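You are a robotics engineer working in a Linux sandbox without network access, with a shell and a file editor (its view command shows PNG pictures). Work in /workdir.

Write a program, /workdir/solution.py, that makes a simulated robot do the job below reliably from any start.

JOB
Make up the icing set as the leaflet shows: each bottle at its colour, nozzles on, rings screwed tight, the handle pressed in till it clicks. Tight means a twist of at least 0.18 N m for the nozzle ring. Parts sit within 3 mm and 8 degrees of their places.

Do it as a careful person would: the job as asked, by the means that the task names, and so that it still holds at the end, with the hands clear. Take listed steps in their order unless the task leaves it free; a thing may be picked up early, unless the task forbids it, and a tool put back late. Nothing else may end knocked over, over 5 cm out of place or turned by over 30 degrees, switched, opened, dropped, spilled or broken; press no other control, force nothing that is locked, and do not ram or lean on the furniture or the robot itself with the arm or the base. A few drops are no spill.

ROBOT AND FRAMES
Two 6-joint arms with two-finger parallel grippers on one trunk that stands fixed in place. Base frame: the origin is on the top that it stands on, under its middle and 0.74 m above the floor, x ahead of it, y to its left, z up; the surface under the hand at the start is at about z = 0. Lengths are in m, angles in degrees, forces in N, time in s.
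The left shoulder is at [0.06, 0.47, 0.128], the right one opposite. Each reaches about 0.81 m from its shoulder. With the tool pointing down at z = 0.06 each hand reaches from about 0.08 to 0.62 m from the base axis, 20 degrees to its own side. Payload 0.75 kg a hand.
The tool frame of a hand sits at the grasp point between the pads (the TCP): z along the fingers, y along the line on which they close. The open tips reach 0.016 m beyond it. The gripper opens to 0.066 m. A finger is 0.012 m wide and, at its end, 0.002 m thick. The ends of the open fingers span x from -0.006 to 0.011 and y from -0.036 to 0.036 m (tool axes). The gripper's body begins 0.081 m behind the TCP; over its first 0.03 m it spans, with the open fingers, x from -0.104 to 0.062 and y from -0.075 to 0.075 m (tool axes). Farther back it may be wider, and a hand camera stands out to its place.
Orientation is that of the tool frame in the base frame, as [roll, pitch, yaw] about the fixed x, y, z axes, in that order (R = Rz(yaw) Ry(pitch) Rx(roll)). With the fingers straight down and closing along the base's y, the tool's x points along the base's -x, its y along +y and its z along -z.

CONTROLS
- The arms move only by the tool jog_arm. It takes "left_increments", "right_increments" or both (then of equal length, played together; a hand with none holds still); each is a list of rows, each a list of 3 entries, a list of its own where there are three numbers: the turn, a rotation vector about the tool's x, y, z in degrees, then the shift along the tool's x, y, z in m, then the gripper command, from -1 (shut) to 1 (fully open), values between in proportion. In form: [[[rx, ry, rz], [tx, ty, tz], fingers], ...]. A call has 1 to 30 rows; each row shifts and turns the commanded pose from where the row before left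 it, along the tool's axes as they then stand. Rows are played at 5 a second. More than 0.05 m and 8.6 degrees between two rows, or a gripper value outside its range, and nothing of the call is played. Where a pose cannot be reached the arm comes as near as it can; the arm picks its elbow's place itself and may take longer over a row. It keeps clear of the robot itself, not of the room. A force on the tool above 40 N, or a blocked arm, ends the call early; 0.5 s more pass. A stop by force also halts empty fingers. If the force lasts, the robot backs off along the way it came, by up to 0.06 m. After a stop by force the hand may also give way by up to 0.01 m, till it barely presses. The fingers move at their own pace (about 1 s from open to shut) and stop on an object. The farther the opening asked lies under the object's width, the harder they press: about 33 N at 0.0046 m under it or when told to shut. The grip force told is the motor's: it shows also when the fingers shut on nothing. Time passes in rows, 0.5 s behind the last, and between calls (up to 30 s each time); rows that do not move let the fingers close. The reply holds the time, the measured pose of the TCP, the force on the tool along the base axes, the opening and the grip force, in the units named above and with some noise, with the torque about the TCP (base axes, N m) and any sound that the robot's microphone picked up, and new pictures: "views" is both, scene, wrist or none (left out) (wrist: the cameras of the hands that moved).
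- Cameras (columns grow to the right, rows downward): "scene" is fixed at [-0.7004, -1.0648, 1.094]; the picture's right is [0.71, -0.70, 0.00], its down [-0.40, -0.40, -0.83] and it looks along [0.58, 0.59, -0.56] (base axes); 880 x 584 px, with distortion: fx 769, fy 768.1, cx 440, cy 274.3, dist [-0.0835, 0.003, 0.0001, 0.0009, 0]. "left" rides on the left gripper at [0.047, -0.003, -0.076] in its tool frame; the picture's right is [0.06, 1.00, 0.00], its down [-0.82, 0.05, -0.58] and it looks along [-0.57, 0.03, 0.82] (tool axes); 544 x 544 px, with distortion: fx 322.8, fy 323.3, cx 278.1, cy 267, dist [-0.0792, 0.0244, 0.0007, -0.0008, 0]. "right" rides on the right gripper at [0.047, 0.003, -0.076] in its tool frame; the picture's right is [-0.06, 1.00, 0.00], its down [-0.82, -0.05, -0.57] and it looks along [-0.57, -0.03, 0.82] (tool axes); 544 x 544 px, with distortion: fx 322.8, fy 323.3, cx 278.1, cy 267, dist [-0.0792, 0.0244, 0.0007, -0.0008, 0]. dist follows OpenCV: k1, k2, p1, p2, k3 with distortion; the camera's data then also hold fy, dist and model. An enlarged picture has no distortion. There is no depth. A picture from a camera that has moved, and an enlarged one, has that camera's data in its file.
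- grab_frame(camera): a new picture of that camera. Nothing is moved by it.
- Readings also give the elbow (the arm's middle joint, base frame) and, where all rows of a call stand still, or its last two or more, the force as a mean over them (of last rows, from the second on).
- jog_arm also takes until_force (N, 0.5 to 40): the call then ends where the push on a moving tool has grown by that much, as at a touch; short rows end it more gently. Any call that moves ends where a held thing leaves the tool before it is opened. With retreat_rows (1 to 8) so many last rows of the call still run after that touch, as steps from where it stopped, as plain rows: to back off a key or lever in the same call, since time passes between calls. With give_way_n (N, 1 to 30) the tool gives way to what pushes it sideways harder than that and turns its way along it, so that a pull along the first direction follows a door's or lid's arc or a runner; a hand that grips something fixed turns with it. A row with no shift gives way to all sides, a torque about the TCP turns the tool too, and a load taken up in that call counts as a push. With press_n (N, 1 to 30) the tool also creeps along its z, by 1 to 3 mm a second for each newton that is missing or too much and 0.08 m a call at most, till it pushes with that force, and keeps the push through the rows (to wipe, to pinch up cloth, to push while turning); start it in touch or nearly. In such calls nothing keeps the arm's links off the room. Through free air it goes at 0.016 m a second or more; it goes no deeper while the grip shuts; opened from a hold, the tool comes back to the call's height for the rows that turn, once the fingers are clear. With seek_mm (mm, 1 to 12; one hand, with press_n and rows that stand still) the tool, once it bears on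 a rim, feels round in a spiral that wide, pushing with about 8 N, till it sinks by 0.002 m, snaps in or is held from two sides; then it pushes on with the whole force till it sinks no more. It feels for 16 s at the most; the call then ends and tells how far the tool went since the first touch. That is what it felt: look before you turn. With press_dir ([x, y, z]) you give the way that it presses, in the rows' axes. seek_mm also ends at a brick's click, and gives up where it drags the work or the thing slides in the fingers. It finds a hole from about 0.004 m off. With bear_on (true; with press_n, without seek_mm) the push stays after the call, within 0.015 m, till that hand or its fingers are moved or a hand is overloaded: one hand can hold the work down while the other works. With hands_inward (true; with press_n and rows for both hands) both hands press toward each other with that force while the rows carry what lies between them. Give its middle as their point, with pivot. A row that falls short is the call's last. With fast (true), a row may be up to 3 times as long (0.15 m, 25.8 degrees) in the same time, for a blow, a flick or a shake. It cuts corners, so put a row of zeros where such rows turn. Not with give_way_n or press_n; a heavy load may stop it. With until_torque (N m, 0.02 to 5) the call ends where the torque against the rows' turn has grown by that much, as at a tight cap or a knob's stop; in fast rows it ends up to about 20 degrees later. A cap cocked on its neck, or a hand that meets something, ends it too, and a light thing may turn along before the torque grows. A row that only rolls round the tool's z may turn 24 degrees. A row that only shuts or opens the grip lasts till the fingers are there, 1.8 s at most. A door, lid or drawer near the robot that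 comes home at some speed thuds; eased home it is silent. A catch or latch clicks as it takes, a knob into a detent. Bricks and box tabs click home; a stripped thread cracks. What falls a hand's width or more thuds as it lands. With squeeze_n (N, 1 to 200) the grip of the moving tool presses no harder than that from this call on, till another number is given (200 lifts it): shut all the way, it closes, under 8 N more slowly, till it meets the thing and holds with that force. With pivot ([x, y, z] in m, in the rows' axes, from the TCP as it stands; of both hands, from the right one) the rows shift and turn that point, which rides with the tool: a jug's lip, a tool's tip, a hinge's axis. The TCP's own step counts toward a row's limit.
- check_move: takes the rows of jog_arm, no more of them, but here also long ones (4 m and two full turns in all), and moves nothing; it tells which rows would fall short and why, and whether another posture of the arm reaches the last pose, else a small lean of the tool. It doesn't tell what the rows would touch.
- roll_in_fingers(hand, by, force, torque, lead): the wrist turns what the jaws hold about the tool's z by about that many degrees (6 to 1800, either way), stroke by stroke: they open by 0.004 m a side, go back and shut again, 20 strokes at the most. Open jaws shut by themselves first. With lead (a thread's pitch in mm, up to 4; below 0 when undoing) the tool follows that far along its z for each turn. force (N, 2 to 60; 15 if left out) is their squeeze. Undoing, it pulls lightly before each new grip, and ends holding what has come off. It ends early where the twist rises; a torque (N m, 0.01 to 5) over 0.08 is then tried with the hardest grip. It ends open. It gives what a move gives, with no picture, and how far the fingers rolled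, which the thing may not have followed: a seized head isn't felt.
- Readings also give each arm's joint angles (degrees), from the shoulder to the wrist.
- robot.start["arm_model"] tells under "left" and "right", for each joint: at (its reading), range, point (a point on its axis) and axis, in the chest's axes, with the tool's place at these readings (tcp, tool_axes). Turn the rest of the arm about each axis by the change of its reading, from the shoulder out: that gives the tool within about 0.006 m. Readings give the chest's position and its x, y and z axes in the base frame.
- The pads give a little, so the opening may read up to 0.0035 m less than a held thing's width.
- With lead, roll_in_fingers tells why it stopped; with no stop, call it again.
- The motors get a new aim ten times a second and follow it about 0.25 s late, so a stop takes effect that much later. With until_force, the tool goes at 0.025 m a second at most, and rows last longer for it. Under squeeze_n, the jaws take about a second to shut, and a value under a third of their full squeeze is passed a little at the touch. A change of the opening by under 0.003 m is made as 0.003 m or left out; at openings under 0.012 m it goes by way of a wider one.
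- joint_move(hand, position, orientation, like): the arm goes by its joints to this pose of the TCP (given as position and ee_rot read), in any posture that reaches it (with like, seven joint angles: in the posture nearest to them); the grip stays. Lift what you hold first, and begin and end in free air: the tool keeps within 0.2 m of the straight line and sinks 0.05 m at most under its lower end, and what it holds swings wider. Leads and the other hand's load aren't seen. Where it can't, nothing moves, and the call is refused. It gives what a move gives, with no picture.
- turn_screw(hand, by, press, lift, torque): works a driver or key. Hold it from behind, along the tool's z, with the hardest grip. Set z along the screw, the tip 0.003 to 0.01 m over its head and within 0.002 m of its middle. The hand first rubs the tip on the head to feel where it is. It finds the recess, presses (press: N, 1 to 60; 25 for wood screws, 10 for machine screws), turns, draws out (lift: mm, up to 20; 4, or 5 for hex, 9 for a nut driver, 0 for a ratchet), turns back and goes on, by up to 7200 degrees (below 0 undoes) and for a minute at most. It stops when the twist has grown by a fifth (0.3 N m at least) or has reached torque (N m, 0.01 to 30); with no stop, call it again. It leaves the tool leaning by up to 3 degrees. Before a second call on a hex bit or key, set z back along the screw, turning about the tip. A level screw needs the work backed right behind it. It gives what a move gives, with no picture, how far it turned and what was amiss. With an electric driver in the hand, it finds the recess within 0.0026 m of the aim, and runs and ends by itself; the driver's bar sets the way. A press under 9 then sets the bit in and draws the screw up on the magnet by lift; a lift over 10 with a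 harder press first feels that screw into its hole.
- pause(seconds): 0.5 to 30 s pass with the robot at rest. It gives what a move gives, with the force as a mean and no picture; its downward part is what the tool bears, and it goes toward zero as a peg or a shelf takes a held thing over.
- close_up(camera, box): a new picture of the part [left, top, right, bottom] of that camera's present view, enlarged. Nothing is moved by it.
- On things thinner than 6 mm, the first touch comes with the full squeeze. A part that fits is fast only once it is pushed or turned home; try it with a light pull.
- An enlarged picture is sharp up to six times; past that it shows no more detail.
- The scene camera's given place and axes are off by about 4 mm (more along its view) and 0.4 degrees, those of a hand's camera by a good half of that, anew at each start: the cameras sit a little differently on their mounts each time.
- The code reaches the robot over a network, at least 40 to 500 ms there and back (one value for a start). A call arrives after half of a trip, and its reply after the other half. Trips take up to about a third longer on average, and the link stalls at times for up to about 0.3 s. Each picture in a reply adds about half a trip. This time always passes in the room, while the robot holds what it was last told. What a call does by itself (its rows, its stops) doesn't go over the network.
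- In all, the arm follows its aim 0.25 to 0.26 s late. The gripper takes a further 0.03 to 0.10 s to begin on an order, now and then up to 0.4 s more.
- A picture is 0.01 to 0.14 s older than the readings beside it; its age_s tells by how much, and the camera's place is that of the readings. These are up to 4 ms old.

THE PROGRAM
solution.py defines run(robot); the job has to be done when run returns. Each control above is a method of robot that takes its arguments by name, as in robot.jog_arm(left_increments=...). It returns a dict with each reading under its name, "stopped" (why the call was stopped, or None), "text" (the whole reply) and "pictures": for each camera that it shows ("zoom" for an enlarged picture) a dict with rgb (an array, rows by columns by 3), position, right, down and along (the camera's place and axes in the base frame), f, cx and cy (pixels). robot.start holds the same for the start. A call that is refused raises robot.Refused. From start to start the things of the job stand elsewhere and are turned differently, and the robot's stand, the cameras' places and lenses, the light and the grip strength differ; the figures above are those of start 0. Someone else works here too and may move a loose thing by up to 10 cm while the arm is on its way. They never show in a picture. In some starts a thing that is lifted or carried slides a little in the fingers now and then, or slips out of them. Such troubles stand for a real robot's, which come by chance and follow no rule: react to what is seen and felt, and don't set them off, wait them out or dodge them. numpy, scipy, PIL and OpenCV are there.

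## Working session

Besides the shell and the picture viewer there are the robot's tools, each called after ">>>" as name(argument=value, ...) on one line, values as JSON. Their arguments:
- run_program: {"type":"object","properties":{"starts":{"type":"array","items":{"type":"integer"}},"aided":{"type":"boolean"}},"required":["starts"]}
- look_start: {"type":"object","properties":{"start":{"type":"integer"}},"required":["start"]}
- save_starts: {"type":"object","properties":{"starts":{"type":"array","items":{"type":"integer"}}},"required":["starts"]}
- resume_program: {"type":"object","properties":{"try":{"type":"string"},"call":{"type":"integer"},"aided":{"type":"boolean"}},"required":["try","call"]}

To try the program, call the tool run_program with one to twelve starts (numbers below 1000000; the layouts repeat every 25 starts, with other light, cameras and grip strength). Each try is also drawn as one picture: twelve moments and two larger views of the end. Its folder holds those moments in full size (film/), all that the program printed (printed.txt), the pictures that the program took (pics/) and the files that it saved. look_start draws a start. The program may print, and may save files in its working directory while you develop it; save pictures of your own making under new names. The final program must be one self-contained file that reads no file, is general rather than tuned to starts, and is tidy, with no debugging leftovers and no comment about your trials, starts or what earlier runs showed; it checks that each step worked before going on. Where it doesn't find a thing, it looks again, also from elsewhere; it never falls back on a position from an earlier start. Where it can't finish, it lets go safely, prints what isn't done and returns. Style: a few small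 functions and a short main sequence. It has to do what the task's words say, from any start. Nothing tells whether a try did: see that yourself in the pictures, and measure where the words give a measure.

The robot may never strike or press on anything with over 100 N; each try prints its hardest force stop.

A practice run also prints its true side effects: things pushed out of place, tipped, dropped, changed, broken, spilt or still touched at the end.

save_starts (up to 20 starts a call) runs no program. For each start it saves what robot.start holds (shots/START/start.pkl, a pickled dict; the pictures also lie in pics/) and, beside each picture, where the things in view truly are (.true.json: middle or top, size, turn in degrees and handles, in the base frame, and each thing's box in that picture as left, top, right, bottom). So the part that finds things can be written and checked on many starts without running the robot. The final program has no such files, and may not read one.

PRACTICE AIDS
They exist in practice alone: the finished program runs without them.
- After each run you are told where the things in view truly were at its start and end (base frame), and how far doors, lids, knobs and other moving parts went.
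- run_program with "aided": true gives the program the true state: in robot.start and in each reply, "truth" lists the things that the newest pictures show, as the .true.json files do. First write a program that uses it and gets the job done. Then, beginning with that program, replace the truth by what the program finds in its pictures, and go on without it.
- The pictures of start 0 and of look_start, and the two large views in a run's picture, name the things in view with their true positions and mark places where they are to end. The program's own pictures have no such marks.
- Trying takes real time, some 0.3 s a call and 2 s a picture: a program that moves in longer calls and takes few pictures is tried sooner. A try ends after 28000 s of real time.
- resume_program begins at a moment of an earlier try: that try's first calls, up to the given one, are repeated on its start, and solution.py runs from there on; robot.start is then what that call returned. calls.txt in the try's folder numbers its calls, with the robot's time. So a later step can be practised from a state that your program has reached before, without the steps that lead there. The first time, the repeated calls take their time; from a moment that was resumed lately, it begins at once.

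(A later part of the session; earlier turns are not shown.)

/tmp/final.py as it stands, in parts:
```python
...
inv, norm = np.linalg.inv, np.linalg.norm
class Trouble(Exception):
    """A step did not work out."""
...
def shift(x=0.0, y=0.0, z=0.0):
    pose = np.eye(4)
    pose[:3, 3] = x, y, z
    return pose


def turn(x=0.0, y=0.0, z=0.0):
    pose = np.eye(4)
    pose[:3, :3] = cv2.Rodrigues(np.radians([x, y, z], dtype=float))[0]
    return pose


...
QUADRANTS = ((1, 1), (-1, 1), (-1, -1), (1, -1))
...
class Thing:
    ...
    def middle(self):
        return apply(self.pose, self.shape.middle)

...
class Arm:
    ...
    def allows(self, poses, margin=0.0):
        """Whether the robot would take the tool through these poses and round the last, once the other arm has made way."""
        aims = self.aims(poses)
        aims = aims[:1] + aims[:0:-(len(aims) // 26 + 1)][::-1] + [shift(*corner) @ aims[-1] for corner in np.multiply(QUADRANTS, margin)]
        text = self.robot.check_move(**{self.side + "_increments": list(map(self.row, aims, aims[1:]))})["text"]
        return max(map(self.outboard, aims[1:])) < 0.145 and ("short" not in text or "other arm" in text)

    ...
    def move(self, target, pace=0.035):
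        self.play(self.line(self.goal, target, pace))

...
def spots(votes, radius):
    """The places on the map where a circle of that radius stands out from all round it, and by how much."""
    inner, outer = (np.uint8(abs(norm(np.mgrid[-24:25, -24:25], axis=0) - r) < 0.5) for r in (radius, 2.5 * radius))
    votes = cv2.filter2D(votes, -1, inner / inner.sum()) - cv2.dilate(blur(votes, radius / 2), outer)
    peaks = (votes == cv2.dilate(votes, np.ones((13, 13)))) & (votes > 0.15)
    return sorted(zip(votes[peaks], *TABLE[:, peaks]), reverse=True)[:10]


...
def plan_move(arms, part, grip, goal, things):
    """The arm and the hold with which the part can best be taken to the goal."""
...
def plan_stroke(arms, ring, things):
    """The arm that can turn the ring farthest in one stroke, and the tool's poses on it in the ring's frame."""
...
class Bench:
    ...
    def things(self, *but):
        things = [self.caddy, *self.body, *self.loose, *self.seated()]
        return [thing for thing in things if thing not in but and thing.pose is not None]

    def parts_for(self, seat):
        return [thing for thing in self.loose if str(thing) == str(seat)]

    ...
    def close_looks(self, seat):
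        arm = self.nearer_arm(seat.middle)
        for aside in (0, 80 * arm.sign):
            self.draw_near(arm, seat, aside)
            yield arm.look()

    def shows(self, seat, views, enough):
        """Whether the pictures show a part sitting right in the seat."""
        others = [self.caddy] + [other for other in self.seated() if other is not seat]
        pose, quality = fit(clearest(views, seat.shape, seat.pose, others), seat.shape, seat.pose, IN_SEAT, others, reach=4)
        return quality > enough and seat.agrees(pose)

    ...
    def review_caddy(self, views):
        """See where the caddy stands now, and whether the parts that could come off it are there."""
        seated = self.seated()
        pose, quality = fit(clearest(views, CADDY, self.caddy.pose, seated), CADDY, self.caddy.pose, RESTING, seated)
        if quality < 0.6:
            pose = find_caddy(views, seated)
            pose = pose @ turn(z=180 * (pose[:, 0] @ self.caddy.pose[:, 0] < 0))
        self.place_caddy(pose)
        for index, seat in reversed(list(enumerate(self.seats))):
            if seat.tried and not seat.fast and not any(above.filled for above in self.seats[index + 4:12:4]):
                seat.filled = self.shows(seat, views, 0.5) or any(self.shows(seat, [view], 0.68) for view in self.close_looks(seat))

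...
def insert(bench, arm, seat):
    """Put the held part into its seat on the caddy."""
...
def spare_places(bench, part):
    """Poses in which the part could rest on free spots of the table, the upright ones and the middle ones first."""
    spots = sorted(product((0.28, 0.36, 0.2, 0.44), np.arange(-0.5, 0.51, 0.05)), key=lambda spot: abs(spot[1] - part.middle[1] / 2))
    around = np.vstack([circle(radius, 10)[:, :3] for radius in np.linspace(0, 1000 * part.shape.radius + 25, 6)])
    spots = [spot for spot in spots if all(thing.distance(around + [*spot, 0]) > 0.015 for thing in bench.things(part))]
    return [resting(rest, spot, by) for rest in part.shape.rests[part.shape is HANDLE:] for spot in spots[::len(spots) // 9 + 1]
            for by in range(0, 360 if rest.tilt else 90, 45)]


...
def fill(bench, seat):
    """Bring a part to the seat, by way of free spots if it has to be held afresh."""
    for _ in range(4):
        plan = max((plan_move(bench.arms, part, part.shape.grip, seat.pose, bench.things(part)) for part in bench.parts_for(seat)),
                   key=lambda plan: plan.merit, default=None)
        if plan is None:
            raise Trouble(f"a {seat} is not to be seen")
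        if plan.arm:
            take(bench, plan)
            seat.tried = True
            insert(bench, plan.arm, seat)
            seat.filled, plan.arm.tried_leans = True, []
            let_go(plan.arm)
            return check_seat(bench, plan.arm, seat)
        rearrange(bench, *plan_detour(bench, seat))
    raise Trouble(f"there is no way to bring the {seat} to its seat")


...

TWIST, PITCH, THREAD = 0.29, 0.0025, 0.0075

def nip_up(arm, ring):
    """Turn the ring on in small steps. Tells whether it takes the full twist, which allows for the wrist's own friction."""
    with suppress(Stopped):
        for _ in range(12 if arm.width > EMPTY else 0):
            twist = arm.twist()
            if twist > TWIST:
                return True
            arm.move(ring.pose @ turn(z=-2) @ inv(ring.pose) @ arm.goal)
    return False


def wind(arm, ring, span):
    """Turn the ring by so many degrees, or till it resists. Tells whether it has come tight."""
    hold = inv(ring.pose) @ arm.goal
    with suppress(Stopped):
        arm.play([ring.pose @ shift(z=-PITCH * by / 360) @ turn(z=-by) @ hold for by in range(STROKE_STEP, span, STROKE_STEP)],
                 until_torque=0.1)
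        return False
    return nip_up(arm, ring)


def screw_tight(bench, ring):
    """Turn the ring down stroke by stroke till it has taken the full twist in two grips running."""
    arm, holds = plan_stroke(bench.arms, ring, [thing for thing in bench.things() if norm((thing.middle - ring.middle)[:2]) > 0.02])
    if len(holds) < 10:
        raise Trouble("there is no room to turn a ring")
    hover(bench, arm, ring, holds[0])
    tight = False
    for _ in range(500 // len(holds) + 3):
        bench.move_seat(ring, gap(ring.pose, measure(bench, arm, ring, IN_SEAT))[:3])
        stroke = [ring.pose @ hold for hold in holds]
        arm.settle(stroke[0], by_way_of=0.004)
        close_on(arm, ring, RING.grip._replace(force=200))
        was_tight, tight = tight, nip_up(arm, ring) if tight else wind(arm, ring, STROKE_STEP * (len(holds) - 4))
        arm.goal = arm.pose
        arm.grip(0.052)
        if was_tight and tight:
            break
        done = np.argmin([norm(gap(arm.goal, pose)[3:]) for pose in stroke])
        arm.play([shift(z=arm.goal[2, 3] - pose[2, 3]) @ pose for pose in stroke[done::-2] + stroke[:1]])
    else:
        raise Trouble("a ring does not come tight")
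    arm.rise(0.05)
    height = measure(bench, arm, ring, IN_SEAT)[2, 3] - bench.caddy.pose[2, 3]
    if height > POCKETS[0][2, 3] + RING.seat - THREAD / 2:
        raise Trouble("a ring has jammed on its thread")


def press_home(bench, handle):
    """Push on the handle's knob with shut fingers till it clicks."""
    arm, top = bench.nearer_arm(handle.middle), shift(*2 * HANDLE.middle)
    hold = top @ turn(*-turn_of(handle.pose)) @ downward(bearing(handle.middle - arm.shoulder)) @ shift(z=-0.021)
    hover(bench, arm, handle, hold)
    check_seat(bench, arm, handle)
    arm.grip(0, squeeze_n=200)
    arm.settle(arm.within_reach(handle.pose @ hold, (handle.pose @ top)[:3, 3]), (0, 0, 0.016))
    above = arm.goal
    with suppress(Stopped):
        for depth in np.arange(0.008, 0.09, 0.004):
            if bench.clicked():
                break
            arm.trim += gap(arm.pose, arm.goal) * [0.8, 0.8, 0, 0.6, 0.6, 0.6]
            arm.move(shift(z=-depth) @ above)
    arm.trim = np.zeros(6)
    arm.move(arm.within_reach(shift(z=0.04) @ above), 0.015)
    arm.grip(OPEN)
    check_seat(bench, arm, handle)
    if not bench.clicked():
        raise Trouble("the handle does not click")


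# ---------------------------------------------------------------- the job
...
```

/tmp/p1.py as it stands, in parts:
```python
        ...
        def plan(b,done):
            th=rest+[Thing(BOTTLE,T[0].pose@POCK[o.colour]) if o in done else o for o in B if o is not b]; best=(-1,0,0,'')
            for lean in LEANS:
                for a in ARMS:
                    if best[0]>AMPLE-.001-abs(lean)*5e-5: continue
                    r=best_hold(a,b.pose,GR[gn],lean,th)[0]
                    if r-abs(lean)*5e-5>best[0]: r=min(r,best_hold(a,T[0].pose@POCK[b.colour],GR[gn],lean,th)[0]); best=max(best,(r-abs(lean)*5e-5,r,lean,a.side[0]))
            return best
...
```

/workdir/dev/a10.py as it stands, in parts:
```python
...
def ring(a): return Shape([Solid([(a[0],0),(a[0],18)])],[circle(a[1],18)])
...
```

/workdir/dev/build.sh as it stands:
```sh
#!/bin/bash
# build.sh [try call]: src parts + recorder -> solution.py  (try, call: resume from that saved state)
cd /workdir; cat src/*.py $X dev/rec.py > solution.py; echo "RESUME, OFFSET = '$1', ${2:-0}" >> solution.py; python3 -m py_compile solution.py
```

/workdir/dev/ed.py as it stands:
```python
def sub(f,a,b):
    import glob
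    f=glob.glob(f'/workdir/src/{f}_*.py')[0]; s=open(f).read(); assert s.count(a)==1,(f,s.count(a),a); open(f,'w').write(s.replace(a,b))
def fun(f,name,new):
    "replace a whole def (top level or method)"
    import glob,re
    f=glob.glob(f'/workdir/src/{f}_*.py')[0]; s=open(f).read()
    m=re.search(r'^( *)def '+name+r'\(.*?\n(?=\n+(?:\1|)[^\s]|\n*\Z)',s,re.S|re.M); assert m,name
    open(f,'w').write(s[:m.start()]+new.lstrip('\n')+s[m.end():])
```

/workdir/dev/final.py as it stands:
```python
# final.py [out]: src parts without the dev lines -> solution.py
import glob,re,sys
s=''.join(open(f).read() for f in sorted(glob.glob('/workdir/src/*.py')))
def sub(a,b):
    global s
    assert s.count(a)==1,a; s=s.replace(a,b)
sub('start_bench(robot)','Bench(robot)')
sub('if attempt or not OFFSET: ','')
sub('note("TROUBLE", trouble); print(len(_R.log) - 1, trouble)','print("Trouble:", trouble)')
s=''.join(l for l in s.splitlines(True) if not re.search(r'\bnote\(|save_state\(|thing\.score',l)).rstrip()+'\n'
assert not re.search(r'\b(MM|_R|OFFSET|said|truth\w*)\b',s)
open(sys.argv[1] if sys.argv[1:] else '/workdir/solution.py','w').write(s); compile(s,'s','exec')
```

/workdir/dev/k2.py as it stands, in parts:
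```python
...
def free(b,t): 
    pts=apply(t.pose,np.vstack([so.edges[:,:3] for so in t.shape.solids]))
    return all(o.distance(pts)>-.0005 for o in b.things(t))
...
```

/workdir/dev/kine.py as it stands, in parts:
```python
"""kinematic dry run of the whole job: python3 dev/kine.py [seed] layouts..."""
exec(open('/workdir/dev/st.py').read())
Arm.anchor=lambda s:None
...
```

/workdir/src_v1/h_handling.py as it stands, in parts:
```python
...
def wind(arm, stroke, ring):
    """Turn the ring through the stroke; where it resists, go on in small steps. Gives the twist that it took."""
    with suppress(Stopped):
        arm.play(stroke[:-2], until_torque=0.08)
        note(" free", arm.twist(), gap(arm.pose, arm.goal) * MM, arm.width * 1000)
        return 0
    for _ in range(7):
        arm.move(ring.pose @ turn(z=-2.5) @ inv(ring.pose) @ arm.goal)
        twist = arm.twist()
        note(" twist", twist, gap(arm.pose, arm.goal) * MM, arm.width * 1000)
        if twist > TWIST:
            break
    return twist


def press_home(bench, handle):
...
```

View /workdir/runs/031_start308/film.png

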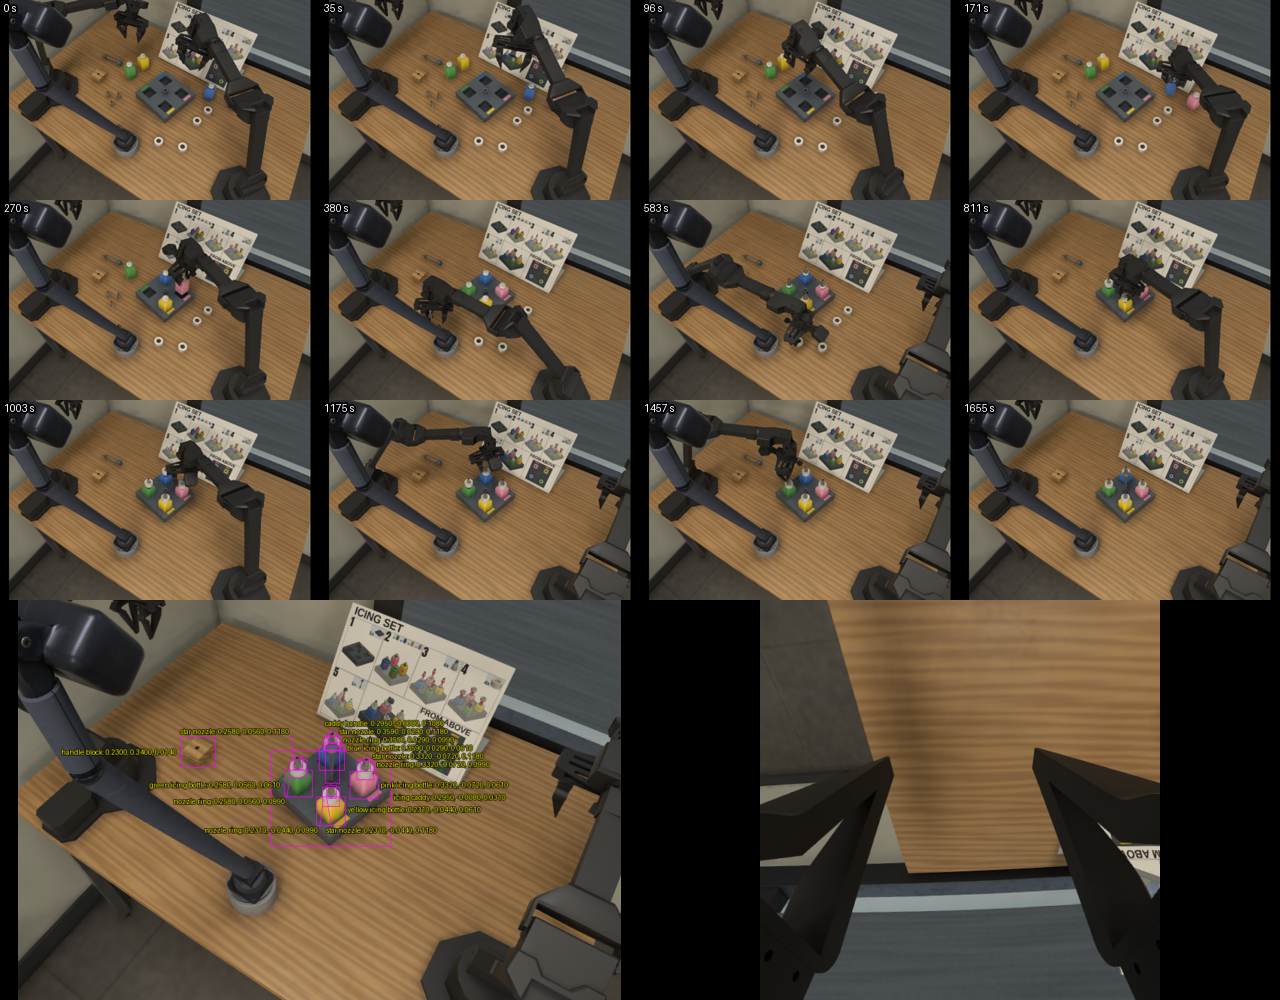

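```bash
cd /workdir && cat > /tmp/p.py <<'EOF'
import sys; sys.path.insert(0,'/workdir/dev')
from ed import *
sub('h','''TWIST, PITCH, THREAD = 0.29, 0.0025, 0.0075''','''TWIST = 0.29                                                           # N m: what is asked, and more for the wrist's friction
PITCH, THREAD = 0.0025, 0.0075''')
sub('h','''"""Turn the ring on in small steps. Tells whether it takes the full twist, which allows for the wrist's own friction."""''',
 '''"""Turn the ring on in small steps. Gives the twist that it holds once that is enough, else None."""''')
sub('h','''                return True
            arm.move(ring.pose @ turn(z=-2) @ inv(ring.pose) @ arm.goal)
    return False''','''                return twist
            arm.move(ring.pose @ turn(z=-2) @ inv(ring.pose) @ arm.goal)
    return None''')
sub('h','''"""Turn the ring by so many degrees, or till it resists. Tells whether it has come tight."""''','''"""Turn the ring by so many degrees; if it resists before that, nip it up."""''')
sub('h','''        return False
    return nip_up(arm, ring)''','''        return None
    return nip_up(arm, ring)''')
sub('h','''    tight = False
''','''    twist = None
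''')
sub('h','''was_tight, tight = tight, nip_up(arm, ring) if tight else''','''last_twist, twist = twist, nip_up(arm, ring) if twist else''')
sub('h','if was_tight and tight:','if last_twist and twist:')
sub('h','''        raise Trouble("a ring has jammed on its thread")
''','''        raise Trouble("a ring has jammed on its thread")
    print(f"A ring is tight at {twist:.2f} N m.")
''')
sub('h','''        raise Trouble("the handle does not click")
''','''        raise Trouble("the handle does not click")
    print("The handle has clicked home.")
''')
sub('h','''    arm, holds = plan_stroke(bench.arms, ring, [thing for thing in bench.things() if norm((thing.middle - ring.middle)[:2]) > 0.02])
''','''    beside = [thing for thing in bench.things() if norm((thing.middle - ring.middle)[:2]) > 0.02]
    arm, holds = plan_stroke(bench.arms, ring, beside)
''')
sub('h','''    spots = sorted(product((0.28, 0.36, 0.2, 0.44), np.arange(-0.5, 0.51, 0.05)), key=lambda spot: abs(spot[1] - part.middle[1] / 2))
''','''    grid = sorted(product((0.28, 0.36, 0.2, 0.44), np.arange(-0.5, 0.51, 0.05)),
                  key=lambda spot: abs(spot[1] - part.middle[1] / 2))
''')
sub('h','''    spots = [spot for spot in spots if all(''','''    free = [spot for spot in grid if all(''')
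sub('h','''for spot in spots[::len(spots) // 9 + 1]''','''for spot in free[::len(free) // 9 + 1]''')
sub('h','''        plan = max((plan_move(bench.arms, part, part.shape.grip, seat.pose, bench.things(part)) for part in bench.parts_for(seat)),
                   key=lambda plan: plan.merit, default=None)''','''        plan = max((plan_move(bench.arms, part, part.shape.grip, seat.pose, bench.things(part))
                    for part in bench.parts_for(seat)), key=lambda plan: plan.merit, default=None)''')
sub('g','''seat.filled = self.shows(seat, views, 0.5) or any(self.shows(seat, [view], 0.68) for view in self.close_looks(seat))''',
'''seat.filled = (self.shows(seat, views, 0.5)
                               or any(self.shows(seat, [view], 0.68) for view in self.close_looks(seat)))''')
sub('d','''        aims = aims[:1] + aims[:0:-(len(aims) // 26 + 1)][::-1] + [shift(*corner) @ aims[-1] for corner in np.multiply(QUADRANTS, margin)]
''','''        around = [shift(*corner) @ aims[-1] for corner in np.multiply(QUADRANTS, margin)]
        aims = aims[:1] + aims[:0:-(len(aims) // 26 + 1)][::-1] + around
''')
EOF
python3 /tmp/p.py && dev/build.sh && python3 dev/final.py /tmp/final.py && awk 'length>130{print FILENAME":"FNR": "length}' /tmp/final.py; sed -n '/^def nip_up/,/^def press_home/p' /tmp/final.py
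```

```text
/tmp/final.py:748: 133
def nip_up(arm, ring):
    """Turn the ring on in small steps. Gives the twist that it holds once that is enough, else None."""
    with suppress(Stopped):
        for _ in range(12 if arm.width > EMPTY else 0):
            twist = arm.twist()
            if twist > TWIST:
                return twist
            arm.move(ring.pose @ turn(z=-2) @ inv(ring.pose) @ arm.goal)
    return None


def wind(arm, ring, span):
    """Turn the ring by so many degrees; if it resists before that, nip it up."""
    hold = inv(ring.pose) @ arm.goal
    with suppress(Stopped):
        arm.play([ring.pose @ shift(z=-PITCH * by / 360) @ turn(z=-by) @ hold for by in range(STROKE_STEP, span, STROKE_STEP)],
                 until_torque=0.1)
        return None
    return nip_up(arm, ring)


def screw_tight(bench, ring):
    """Turn the ring down stroke by stroke till it has taken the full twist in two grips running."""
    beside = [thing for thing in bench.things() if norm((thing.middle - ring.middle)[:2]) > 0.02]
    arm, holds = plan_stroke(bench.arms, ring, beside)
    if len(holds) < 10:
        raise Trouble("there is no room to turn a ring")
    hover(bench, arm, ring, holds[0])
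    twist = None
    for _ in range(500 // len(holds) + 3):
        bench.move_seat(ring, gap(ring.pose, measure(bench, arm, ring, IN_SEAT))[:3])
        stroke = [ring.pose @ hold for hold in holds]
        arm.settle(stroke[0], by_way_of=0.004)
        close_on(arm, ring, RING.grip._replace(force=200))
        last_twist, twist = twist, nip_up(arm, ring) if twist else wind(arm, ring, STROKE_STEP * (len(holds) - 4))
        arm.goal = arm.pose
        arm.grip(0.052)
        if last_twist and twist:
            break
        done = np.argmin([norm(gap(arm.goal, pose)[3:]) for pose in stroke])
        arm.play([shift(z=arm.goal[2, 3] - pose[2, 3]) @ pose for pose in stroke[done::-2] + stroke[:1]])
    else:
        raise Trouble("a ring does not come tight")
    arm.rise(0.05)
    height = measure(bench, arm, ring, IN_SEAT)[2, 3] - bench.caddy.pose[2, 3]
    if height > POCKETS[0][2, 3] + RING.seat - THREAD / 2:
        raise Trouble("a ring has jammed on its thread")
    print(f"A ring is tight at {twist:.2f} N m.")


def press_home(bench, handle):
```

>>> run_program(starts=[400,403,405,409,410,411,414,415,417,424])

```text
start 400: the program ran to its end; ended at 2457 s after 1465 calls; force stops 0; side effects: none; picture: runs/032_start400/film.png
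truly, at the start (base frame, m): icing caddy middle [0.335, -0.051, 0.031], turned -13.0 degrees; pink icing bottle middle [0.443, -0.365, 0.049], turned -24.0 degrees; star nozzle middle [0.117, 0.038, 0.016], turned -155.0 degrees; yellow icing bottle middle [0.401, 0.175, 0.049], turned 19.0 degrees; star nozzle middle [0.082, 0.082, 0.016], turned -176.0 degrees; blue icing bottle middle [0.451, -0.266, 0.049], turned 81.0 degrees; star nozzle middle [0.324, 0.129, 0.016], turned -48.0 degrees; green icing bottle middle [0.409, 0.293, 0.049], turned 37.0 degrees; star nozzle middle [0.303, 0.21, 0.016], turned 64.0 degrees; nozzle ring middle [0.162, -0.119, 0.009], turned 58.0 degrees; nozzle ring middle [0.232, -0.288, 0.009], turned -106.0 degrees; nozzle ring middle [0.366, -0.209, 0.009], turned -74.0 degrees; nozzle ring middle [0.183, -0.219, 0.009], turned 116.0 degrees; caddy handle middle [0.125, 0.255, 0.012], turned 32.0 degrees; handle block middle [0.139, 0.215, 0.014], turned -99.0 degrees; icing set leaflet middle [0.614, 0.016, 0.133], turned -94.0 degrees
truly, at the end (base frame, m): icing caddy middle [0.335, -0.05, 0.031], turned -13.0 degrees; pink icing bottle middle [0.296, 0.012, 0.061], turned 75.0 degrees; star nozzle middle [0.374, -0.112, 0.118], turned 175.0 degrees; yellow icing bottle middle [0.397, -0.011, 0.061], turned 75.0 degrees; star nozzle middle [0.272, -0.089, 0.118], turned 146.0 degrees; blue icing bottle middle [0.273, -0.089, 0.061], turned 165.0 degrees; star nozzle middle [0.296, 0.012, 0.118], turned -69.0 degrees; green icing bottle middle [0.374, -0.113, 0.061], turned -15.0 degrees; star nozzle middle [0.397, -0.011, 0.118], turned -146.0 degrees; nozzle ring middle [0.397, -0.011, 0.099], turned 49.0 degrees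; nozzle ring middle [0.273, -0.089, 0.099], turned -101.0 degrees; nozzle ring middle [0.374, -0.113, 0.099], turned -87.0 degrees; nozzle ring middle [0.296, 0.012, 0.099], turned 110.0 degrees; caddy handle middle [0.335, -0.05, 0.108], turned 124.0 degrees; handle block middle [0.139, 0.215, 0.014], turned -99.0 degrees
61 the pictures of the caddy do not agree
122 the pictures of the caddy do not agree
183 the pictures of the caddy do not agree
244 the pictures of the caddy do not agree
305 the pictures of the caddy do not agree
366 the pictures of the caddy do not agree
427 the pictures of the caddy do not agree
719 the nozzle is not where it should be
798 the fingers missed the nozzle
A ring is tight at 0.30 N m.
A ring is tight at 0.35 N m.
A ring is tight at 0.33 N m.
A ring is tight at 0.44 N m.
The handle has clicked home.
real 2472 cpu 209

start 403: the program ran to its end; ended at 1466 s after 813 calls; force stops 0; side effects: none; picture: runs/032_start403/film.png
truly, at the start (base frame, m): icing caddy middle [0.208, 0.045, 0.031], turned 79.0 degrees; pink icing bottle middle [0.345, -0.269, 0.049], turned 61.0 degrees; star nozzle middle [0.063, 0.154, 0.016], turned 66.0 degrees; yellow icing bottle middle [0.273, 0.213, 0.049], turned 59.0 degrees; star nozzle middle [0.051, 0.285, 0.016], turned -9.0 degrees; blue icing bottle middle [0.363, -0.146, 0.049], turned -53.0 degrees; star nozzle middle [0.139, 0.21, 0.016], turned -49.0 degrees; green icing bottle middle [0.31, 0.344, 0.049], turned -74.0 degrees; star nozzle middle [0.108, 0.257, 0.016], turned 25.0 degrees; nozzle ring middle [0.171, -0.174, 0.009], turned -6.0 degrees; nozzle ring middle [0.045, -0.211, 0.009], turned -95.0 degrees; nozzle ring middle [0.168, -0.114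, 0.009], turned 33.0 degrees; nozzle ring middle [0.126, -0.305, 0.009], turned -4.0 degrees; caddy handle middle [0.224, 0.404, 0.074], turned -86.0 degrees; icing set leaflet middle [0.531, 0.112, 0.133], turned -87.0 degrees; handle block middle [0.224, 0.404, 0.014], turned -86.0 degrees
truly, at the end (base frame, m): icing caddy middle [0.208, 0.045, 0.031], turned 79.0 degrees; pink icing bottle middle [0.147, 0.004, 0.061], turned 77.0 degrees; star nozzle middle [0.148, 0.003, 0.118], turned 46.0 degrees; yellow icing bottle middle [0.167, 0.106, 0.061], turned -13.0 degrees; star nozzle middle [0.249, -0.016, 0.118], turned 2.0 degrees; blue icing bottle middle [0.249, -0.016, 0.061], turned -13.0 degrees; star nozzle middle [0.269, 0.087, 0.118], turned -63.0 degrees; green icing bottle middle [0.269, 0.086, 0.061], turned 167.0 degrees; star nozzle middle [0.167, 0.107, 0.118], turned 21.0 degrees; nozzle ring middle [0.147, 0.004, 0.099], turned -54.0 degrees; nozzle ring middle [0.249, -0.016, 0.099], turned -85.0 degrees; nozzle ring middle [0.269, 0.086, 0.099], turned -1.0 degrees; nozzle ring middle [0.167, 0.106, 0.099], turned -161.0 degrees; caddy handle middle [0.208, 0.045, 0.108], turned -140.0 degrees; handle block middle [0.224, 0.404, 0.014], turned -86.0 degrees
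A ring is tight at 0.42 N m.
A ring is tight at 0.30 N m.
A ring is tight at 0.32 N m.
A ring is tight at 0.37 N m.
The handle has clicked home.
real 1907 cpu 124

start 405: the program ran to its end; ended at 2036 s after 1137 calls; force stops 0; side effects: none; picture: runs/032_start405/film.png
truly, at the start (base frame, m): icing caddy middle [0.366, -0.011, 0.031], turned -5.0 degrees; pink icing bottle middle [0.491, -0.323, 0.049], turned -20.0 degrees; star nozzle middle [0.185, 0.139, 0.016], turned 122.0 degrees; yellow icing bottle middle [0.461, 0.146, 0.049], turned -51.0 degrees; star nozzle middle [0.192, 0.239, 0.016], turned 171.0 degrees; blue icing bottle middle [0.448, -0.195, 0.049], turned -169.0 degrees; star nozzle middle [0.336, 0.153, 0.016], turned -175.0 degrees; green icing bottle middle [0.487, 0.248, 0.049], turned -77.0 degrees; star nozzle middle [0.316, 0.195, 0.016], turned 176.0 degrees; nozzle ring middle [0.236, -0.204, 0.009], turned -45.0 degrees; nozzle ring middle [0.17, -0.278, 0.009], turned -102.0 degrees; nozzle ring middle [0.197, -0.128, 0.009], turned -63.0 degrees; caddy handle middle [0.284, 0.303, 0.074], turned -86.0 degrees; handle block middle [0.284, 0.303, 0.014], turned -86.0 degrees; icing set leaflet middle [0.622, -0.008, 0.133], turned -90.0 degrees
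truly, at the end (base frame, m): icing caddy middle [0.366, -0.011, 0.031], turned -5.0 degrees; pink icing bottle middle [0.319, 0.045, 0.061], turned 82.0 degrees; star nozzle middle [0.414, -0.068, 0.118], turned 95.0 degrees; yellow icing bottle middle [0.423, 0.036, 0.061], turned -8.0 degrees; star nozzle middle [0.31, -0.058, 0.118], turned 161.0 degrees; blue icing bottle middle [0.31, -0.058, 0.061], turned -97.0 degrees; star nozzle middle [0.423, 0.036, 0.118], turned 171.0 degrees; green icing bottle middle [0.414, -0.068, 0.061], turned 173.0 degrees; star nozzle middle [0.32, 0.046, 0.118], turned 153.0 degrees; nozzle ring middle [0.423, 0.036, 0.099], turned 102.0 degrees; nozzle ring middle [0.31, -0.058, 0.099], turned -100.0 degrees; nozzle ring middle [0.319, 0.045, 0.099], turned -79.0 degrees; nozzle ring middle [0.414, -0.068, 0.099], turned -47.0 degrees; caddy handle middle [0.366, -0.011, 0.108], turned -107.0 degrees; handle block middle [0.284, 0.304, 0.014], turned -86.0 degrees
367 the ring is not where it should be
429 the ring cannot be put there as it is held
A ring is tight at 0.43 N m.
A ring is tight at 0.40 N m.
A ring is tight at 0.35 N m.
A ring is tight at 0.35 N m.
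1012 a handle is not to be seen
The handle has clicked home.
real 2458 cpu 316

start 409: the program ran to its end; ended at 1341 s after 822 calls; force stops 0; side effects: none; picture: runs/032_start409/film.png
truly, at the start (base frame, m): icing caddy middle [0.259, -0.09, 0.031], turned 117.0 degrees; pink icing bottle middle [0.505, -0.303, 0.049], turned -26.0 degrees; star nozzle middle [0.252, 0.093, 0.016], turned -15.0 degrees; yellow icing bottle middle [0.453, 0.013, 0.049], turned -112.0 degrees; star nozzle middle [0.178, 0.122, 0.016], turned 93.0 degrees; blue icing bottle middle [0.429, -0.292, 0.049], turned -100.0 degrees; star nozzle middle [0.36, 0.09, 0.016], turned -111.0 degrees; green icing bottle middle [0.408, 0.167, 0.049], turned -10.0 degrees; star nozzle middle [0.248, 0.175, 0.016], turned 92.0 degrees; nozzle ring middle [0.186, -0.292, 0.009], turned -15.0 degrees; nozzle ring middle [0.301, -0.279, 0.009], turned -119.0 degrees; nozzle ring middle [0.272, -0.411, 0.009], turned 58.0 degrees; caddy handle middle [0.297, 0.353, 0.012], turned 65.0 degrees; handle block middle [0.28, 0.24, 0.014], turned -90.0 degrees; icing set leaflet middle [0.612, -0.015, 0.133], turned -94.0 degrees
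truly, at the end (base frame, m): icing caddy middle [0.259, -0.09, 0.031], turned 117.0 degrees; pink icing bottle middle [0.236, -0.16, 0.061], turned 24.0 degrees; star nozzle middle [0.329, -0.113, 0.118], turned -140.0 degrees; yellow icing bottle middle [0.189, -0.067, 0.061], turned -156.0 degrees; star nozzle middle [0.236, -0.16, 0.118], turned 72.0 degrees; blue icing bottle middle [0.329, -0.113, 0.061], turned -65.0 degrees; star nozzle middle [0.282, -0.02, 0.118], turned -126.0 degrees; green icing bottle middle [0.282, -0.02, 0.061], turned -66.0 degrees; star nozzle middle [0.189, -0.066, 0.118], turned 101.0 degrees; nozzle ring middle [0.236, -0.16, 0.099], turned -14.0 degrees; nozzle ring middle [0.282, -0.02, 0.099], turned 42.0 degrees; nozzle ring middle [0.329, -0.113, 0.099], turned -147.0 degrees; nozzle ring middle [0.189, -0.067, 0.099], turned 90.0 degrees; caddy handle middle [0.259, -0.09, 0.108], turned 93.0 degrees; handle block middle [0.28, 0.24, 0.014], turned -90.0 degrees
A ring is tight at 0.34 N m.
A ring is tight at 0.40 N m.
A ring is tight at 0.40 N m.
A ring is tight at 0.49 N m.
The handle has clicked home.
real 1747 cpu 110

start 410: the program ran to its end; ended at 1659 s after 849 calls; force stops 0; side effects: none; picture: runs/032_start410/film.png
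truly, at the start (base frame, m): icing caddy middle [0.282, 0.015, 0.031], turned -91.0 degrees; pink icing bottle middle [0.352, -0.284, 0.049], turned -125.0 degrees; star nozzle middle [0.091, 0.003, 0.016], turned -53.0 degrees; yellow icing bottle middle [0.339, 0.196, 0.049], turned -117.0 degrees; star nozzle middle [0.041, 0.165, 0.016], turned -102.0 degrees; blue icing bottle middle [0.34, -0.186, 0.049], turned -162.0 degrees; star nozzle middle [0.222, 0.165, 0.016], turned -80.0 degrees; green icing bottle middle [0.4, 0.281, 0.049], turned -63.0 degrees; star nozzle middle [0.25, 0.225, 0.016], turned -97.0 degrees; nozzle ring middle [0.125, -0.12, 0.009], turned -103.0 degrees; nozzle ring middle [0.137, -0.261, 0.009], turned 33.0 degrees; nozzle ring middle [0.258, -0.121, 0.009], turned -8.0 degrees; nozzle ring middle [0.206, -0.214, 0.009], turned 83.0 degrees; caddy handle middle [0.228, 0.331, 0.012], turned 79.0 degrees; icing set leaflet middle [0.499, 0.006, 0.133], turned -91.0 degrees; handle block middle [0.255, 0.36, 0.014], turned -115.0 degrees
truly, at the end (base frame, m): icing caddy middle [0.283, 0.015, 0.031], turned -91.0 degrees; pink icing bottle middle [0.335, 0.066, 0.061], turned -93.0 degrees; star nozzle middle [0.333, -0.038, 0.118], turned 139.0 degrees; yellow icing bottle middle [0.334, -0.038, 0.061], turned 177.0 degrees; star nozzle middle [0.23, -0.037, 0.118], turned -85.0 degrees; blue icing bottle middle [0.231, 0.068, 0.061], turned -93.0 degrees; star nozzle middle [0.335, 0.066, 0.118], turned -91.0 degrees; green icing bottle middle [0.23, -0.036, 0.061], turned -93.0 degrees; star nozzle middle [0.231, 0.068, 0.118], turned -114.0 degrees; nozzle ring middle [0.335, 0.066, 0.099], turned -69.0 degrees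; nozzle ring middle [0.334, -0.038, 0.099], turned 23.0 degrees; nozzle ring middle [0.23, -0.036, 0.099], turned -1.0 degrees; nozzle ring middle [0.231, 0.068, 0.099], turned 87.0 degrees; caddy handle middle [0.283, 0.015, 0.108], turned 94.0 degrees; handle block middle [0.254, 0.361, 0.014], turned -115.0 degrees
A ring is tight at 0.40 N m.
A ring is tight at 0.29 N m.
A ring is tight at 0.32 N m.
A ring is tight at 0.29 N m.
The handle has clicked home.
real 1985 cpu 125

start 411: the program ran to its end; ended at 1394 s after 873 calls; force stops 0; side effects: none; picture: runs/032_start411/film.png
truly, at the start (base frame, m): icing caddy middle [0.35, 0.056, 0.031], turned -86.0 degrees; pink icing bottle middle [0.417, -0.267, 0.049], turned -84.0 degrees; star nozzle middle [0.164, 0.157, 0.016], turned 69.0 degrees; yellow icing bottle middle [0.459, 0.257, 0.049], turned 178.0 degrees; star nozzle middle [0.183, 0.233, 0.016], turned -173.0 degrees; blue icing bottle middle [0.42, -0.134, 0.049], turned -40.0 degrees; star nozzle middle [0.445, 0.194, 0.016], turned 137.0 degrees; green icing bottle middle [0.387, 0.237, 0.049], turned 176.0 degrees; star nozzle middle [0.241, 0.277, 0.016], turned 43.0 degrees; nozzle ring middle [0.216, -0.161, 0.009], turned -49.0 degrees; nozzle ring middle [0.137, -0.131, 0.009], turned 41.0 degrees; nozzle ring middle [0.152, -0.06, 0.009], turned 30.0 degrees; nozzle ring middle [0.193, -0.244, 0.009], turned -16.0 degrees; caddy handle middle [0.281, 0.428, 0.074], turned -119.0 degrees; icing set leaflet middle [0.629, -0.025, 0.133], turned -91.0 degrees; handle block middle [0.281, 0.428, 0.014], turned -119.0 degrees
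truly, at the end (base frame, m): icing caddy middle [0.35, 0.056, 0.031], turned -86.0 degrees; pink icing bottle middle [0.399, 0.112, 0.061], turned 2.0 degrees; star nozzle middle [0.302, 0.0, 0.118], turned 86.0 degrees; yellow icing bottle middle [0.406, 0.008, 0.061], turned 92.0 degrees; star nozzle middle [0.399, 0.111, 0.118], turned -148.0 degrees; blue icing bottle middle [0.295, 0.104, 0.061], turned 2.0 degrees; star nozzle middle [0.295, 0.104, 0.118], turned -13.0 degrees; green icing bottle middle [0.302, 0.001, 0.061], turned 92.0 degrees; star nozzle middle [0.406, 0.008, 0.118], turned 39.0 degrees; nozzle ring middle [0.406, 0.008, 0.099], turned 63.0 degrees; nozzle ring middle [0.295, 0.104, 0.099], turned 114.0 degrees; nozzle ring middle [0.399, 0.112, 0.099], turned 21.0 degrees; nozzle ring middle [0.302, 0.001, 0.099], turned -5.0 degrees; caddy handle middle [0.35, 0.056, 0.108], turned -160.0 degrees; handle block middle [0.281, 0.428, 0.014], turned -119.0 degrees
A ring is tight at 0.39 N m.
A ring is tight at 0.47 N m.
A ring is tight at 0.32 N m.
A ring is tight at 0.42 N m.
The handle has clicked home.
real 1876 cpu 120

start 414: the program ran to its end; ended at 1468 s after 852 calls; force stops 0; side effects: none; picture: runs/032_start414/film.png
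truly, at the start (base frame, m): icing caddy middle [0.33, 0.06, 0.031], turned -90.0 degrees; pink icing bottle middle [0.425, -0.232, 0.049], turned -168.0 degrees; star nozzle middle [0.211, 0.359, 0.016], turned -11.0 degrees; yellow icing bottle middle [0.436, 0.225, 0.049], turned 12.0 degrees; star nozzle middle [0.177, 0.258, 0.016], turned -5.0 degrees; blue icing bottle middle [0.438, -0.097, 0.049], turned -63.0 degrees; star nozzle middle [0.226, 0.223, 0.016], turned -57.0 degrees; green icing bottle middle [0.437, 0.365, 0.049], turned -48.0 degrees; star nozzle middle [0.357, 0.222, 0.016], turned 162.0 degrees; nozzle ring middle [0.162, -0.016, 0.009], turned 15.0 degrees; nozzle ring middle [0.211, -0.153, 0.009], turned 138.0 degrees; nozzle ring middle [0.323, -0.113, 0.009], turned 174.0 degrees; nozzle ring middle [0.324, -0.191, 0.009], turned 108.0 degrees; caddy handle middle [0.334, 0.412, 0.012], turned -158.0 degrees; handle block middle [0.28, 0.39, 0.014], turned -90.0 degrees; icing set leaflet middle [0.627, 0.045, 0.133], turned -97.0 degrees
truly, at the end (base frame, m): icing caddy middle [0.33, 0.06, 0.031], turned -90.0 degrees; pink icing bottle middle [0.382, 0.112, 0.061], turned -92.0 degrees; star nozzle middle [0.278, 0.009, 0.118], turned -46.0 degrees; yellow icing bottle middle [0.382, 0.008, 0.061], turned -2.0 degrees; star nozzle middle [0.382, 0.111, 0.118], turned -3.0 degrees; blue icing bottle middle [0.278, 0.112, 0.061], turned -3.0 degrees; star nozzle middle [0.382, 0.009, 0.118], turned -60.0 degrees; green icing bottle middle [0.278, 0.008, 0.061], turned -92.0 degrees; star nozzle middle [0.279, 0.113, 0.118], turned 143.0 degrees; nozzle ring middle [0.382, 0.112, 0.099], turned -40.0 degrees; nozzle ring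 middle [0.382, 0.008, 0.099], turned 126.0 degrees; nozzle ring middle [0.278, 0.008, 0.099], turned -150.0 degrees; nozzle ring middle [0.278, 0.112, 0.099], turned 142.0 degrees; caddy handle middle [0.33, 0.06, 0.108], turned 118.0 degrees; handle block middle [0.28, 0.39, 0.014], turned -90.0 degrees
A ring is tight at 0.34 N m.
A ring is tight at 0.34 N m.
A ring is tight at 0.44 N m.
A ring is tight at 0.29 N m.
The handle has clicked home.
real 1876 cpu 119

start 415: the program ran to its end; ended at 1412 s after 872 calls; force stops 0; side effects: none; picture: runs/032_start415/film.png
truly, at the start (base frame, m): icing caddy middle [0.324, -0.043, 0.031], turned -90.0 degrees; pink icing bottle middle [0.399, -0.332, 0.049], turned 18.0 degrees; star nozzle middle [0.117, -0.027, 0.016], turned 166.0 degrees; yellow icing bottle middle [0.469, 0.151, 0.049], turned -80.0 degrees; star nozzle middle [0.172, 0.101, 0.016], turned -164.0 degrees; blue icing bottle middle [0.387, -0.225, 0.049], turned -108.0 degrees; star nozzle middle [0.348, 0.095, 0.016], turned -136.0 degrees; green icing bottle middle [0.422, 0.276, 0.049], turned -6.0 degrees; star nozzle middle [0.393, 0.141, 0.016], turned 153.0 degrees; nozzle ring middle [0.104, -0.137, 0.009], turned -158.0 degrees; nozzle ring middle [0.206, -0.354, 0.009], turned -143.0 degrees; nozzle ring middle [0.304, -0.184, 0.009], turned -44.0 degrees; nozzle ring middle [0.244, -0.263, 0.009], turned 120.0 degrees; caddy handle middle [0.316, 0.392, 0.012], turned 113.0 degrees; handle block middle [0.28, 0.29, 0.014], turned -90.0 degrees; icing set leaflet middle [0.622, -0.046, 0.133], turned -86.0 degrees
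truly, at the end (base frame, m): icing caddy middle [0.324, -0.043, 0.031], turned -90.0 degrees; pink icing bottle middle [0.376, 0.009, 0.061], turned 87.0 degrees; star nozzle middle [0.376, -0.095, 0.118], turned 86.0 degrees; yellow icing bottle middle [0.376, -0.095, 0.061], turned -93.0 degrees; star nozzle middle [0.272, -0.095, 0.118], turned 44.0 degrees; blue icing bottle middle [0.272, 0.009, 0.061], turned -93.0 degrees; star nozzle middle [0.272, 0.009, 0.118], turned -90.0 degrees; green icing bottle middle [0.272, -0.095, 0.061], turned -93.0 degrees; star nozzle middle [0.376, 0.009, 0.118], turned 130.0 degrees; nozzle ring middle [0.376, -0.095, 0.099], turned 178.0 degrees; nozzle ring middle [0.272, 0.009, 0.099], turned -126.0 degrees; nozzle ring middle [0.272, -0.095, 0.099], turned 158.0 degrees; nozzle ring middle [0.376, 0.009, 0.099], turned 156.0 degrees; caddy handle middle [0.324, -0.043, 0.108], turned 97.0 degrees; handle block middle [0.28, 0.29, 0.014], turned -90.0 degrees
A ring is tight at 0.32 N m.
A ring is tight at 0.40 N m.
A ring is tight at 0.43 N m.
A ring is tight at 0.36 N m.
The handle has clicked home.
real 1843 cpu 121

start 417: the program ran to its end; ended at 1677 s after 838 calls; force stops 0; side effects: none; picture: runs/032_start417/film.png
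truly, at the start (base frame, m): icing caddy middle [0.249, 0.144, 0.031], turned -90.0 degrees; pink icing bottle middle [0.343, -0.141, 0.049], turned 116.0 degrees; star nozzle middle [0.202, 0.284, 0.016], turned -103.0 degrees; yellow icing bottle middle [0.354, 0.308, 0.049], turned -12.0 degrees; star nozzle middle [0.078, 0.346, 0.016], turned 91.0 degrees; blue icing bottle middle [0.347, -0.002, 0.049], turned 50.0 degrees; star nozzle middle [0.38, 0.239, 0.016], turned 94.0 degrees; green icing bottle middle [0.429, 0.41, 0.049], turned 110.0 degrees; star nozzle middle [0.285, 0.359, 0.016], turned -94.0 degrees; nozzle ring middle [0.148, -0.123, 0.009], turned -53.0 degrees; nozzle ring middle [0.164, -0.204, 0.009], turned -65.0 degrees; nozzle ring middle [0.257, -0.028, 0.009], turned -28.0 degrees; nozzle ring middle [0.264, -0.128, 0.009], turned -131.0 degrees; caddy handle middle [0.259, 0.531, 0.012], turned -169.0 degrees; icing set leaflet middle [0.535, 0.031, 0.133], turned -94.0 degrees; handle block middle [0.23, 0.44, 0.014], turned -90.0 degrees
truly, at the end (base frame, m): icing caddy middle [0.249, 0.144, 0.031], turned -90.0 degrees; pink icing bottle middle [0.302, 0.196, 0.061], turned 87.0 degrees; star nozzle middle [0.302, 0.196, 0.118], turned -95.0 degrees; yellow icing bottle middle [0.301, 0.092, 0.061], turned -93.0 degrees; star nozzle middle [0.198, 0.197, 0.118], turned -19.0 degrees; blue icing bottle middle [0.198, 0.196, 0.061], turned -3.0 degrees; star nozzle middle [0.301, 0.091, 0.118], turned 32.0 degrees; green icing bottle middle [0.197, 0.092, 0.061], turned -3.0 degrees; star nozzle middle [0.197, 0.092, 0.118], turned -145.0 degrees; nozzle ring middle [0.198, 0.196, 0.099], turned -49.0 degrees; nozzle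 ring middle [0.301, 0.092, 0.099], turned 130.0 degrees; nozzle ring middle [0.302, 0.196, 0.099], turned -11.0 degrees; nozzle ring middle [0.197, 0.092, 0.099], turned 67.0 degrees; caddy handle middle [0.249, 0.144, 0.108], turned 122.0 degrees; handle block middle [0.23, 0.44, 0.014], turned -90.0 degrees
A ring is tight at 0.40 N m.
A ring is tight at 0.34 N m.
A ring is tight at 0.45 N m.
A ring is tight at 0.42 N m.
The handle has clicked home.
real 2017 cpu 128

start 424: the program ran to its end; ended at 1396 s after 871 calls; force stops 0; side effects: none; picture: runs/032_start424/film.png
truly, at the start (base frame, m): icing caddy middle [0.282, -0.067, 0.031], turned -82.0 degrees; pink icing bottle middle [0.415, -0.267, 0.049], turned -95.0 degrees; star nozzle middle [0.122, 0.007, 0.016], turned 29.0 degrees; yellow icing bottle middle [0.267, 0.162, 0.049], turned -69.0 degrees; star nozzle middle [0.131, 0.173, 0.016], turned -85.0 degrees; blue icing bottle middle [0.473, -0.05, 0.049], turned -47.0 degrees; star nozzle middle [0.329, 0.089, 0.016], turned 143.0 degrees; green icing bottle middle [0.435, 0.231, 0.049], turned 124.0 degrees; star nozzle middle [0.338, 0.223, 0.016], turned 102.0 degrees; nozzle ring middle [0.289, -0.264, 0.009], turned -98.0 degrees; nozzle ring middle [0.11, -0.27, 0.009], turned 118.0 degrees; nozzle ring middle [0.305, -0.21, 0.009], turned -90.0 degrees; nozzle ring middle [0.227, -0.345, 0.009], turned 92.0 degrees; caddy handle middle [0.17, 0.351, 0.012], turned 117.0 degrees; icing set leaflet middle [0.647, 0.015, 0.133], turned -91.0 degrees; handle block middle [0.199, 0.319, 0.014], turned -52.0 degrees
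truly, at the end (base frame, m): icing caddy middle [0.282, -0.067, 0.031], turned -82.0 degrees; pink icing bottle middle [0.327, -0.008, 0.061], turned 5.0 degrees; star nozzle middle [0.341, -0.111, 0.118], turned -59.0 degrees; yellow icing bottle middle [0.34, -0.112, 0.061], turned -85.0 degrees; star nozzle middle [0.237, -0.125, 0.118], turned -154.0 degrees; blue icing bottle middle [0.224, -0.022, 0.061], turned 5.0 degrees; star nozzle middle [0.327, -0.009, 0.118], turned 149.0 degrees; green icing bottle middle [0.237, -0.125, 0.061], turned 95.0 degrees; star nozzle middle [0.224, -0.023, 0.118], turned 77.0 degrees; nozzle ring middle [0.327, -0.008, 0.099], turned -67.0 degrees; nozzle ring middle [0.34, -0.112, 0.099], turned 149.0 degrees; nozzle ring middle [0.237, -0.125, 0.099], turned -48.0 degrees; nozzle ring middle [0.224, -0.022, 0.099], turned 103.0 degrees; caddy handle middle [0.282, -0.067, 0.108], turned -167.0 degrees; handle block middle [0.199, 0.319, 0.014], turned -52.0 degrees
A ring is tight at 0.29 N m.
A ring is tight at 0.47 N m.
A ring is tight at 0.38 N m.
A ring is tight at 0.36 N m.
The handle has clicked home.
real 1810 cpu 116
```

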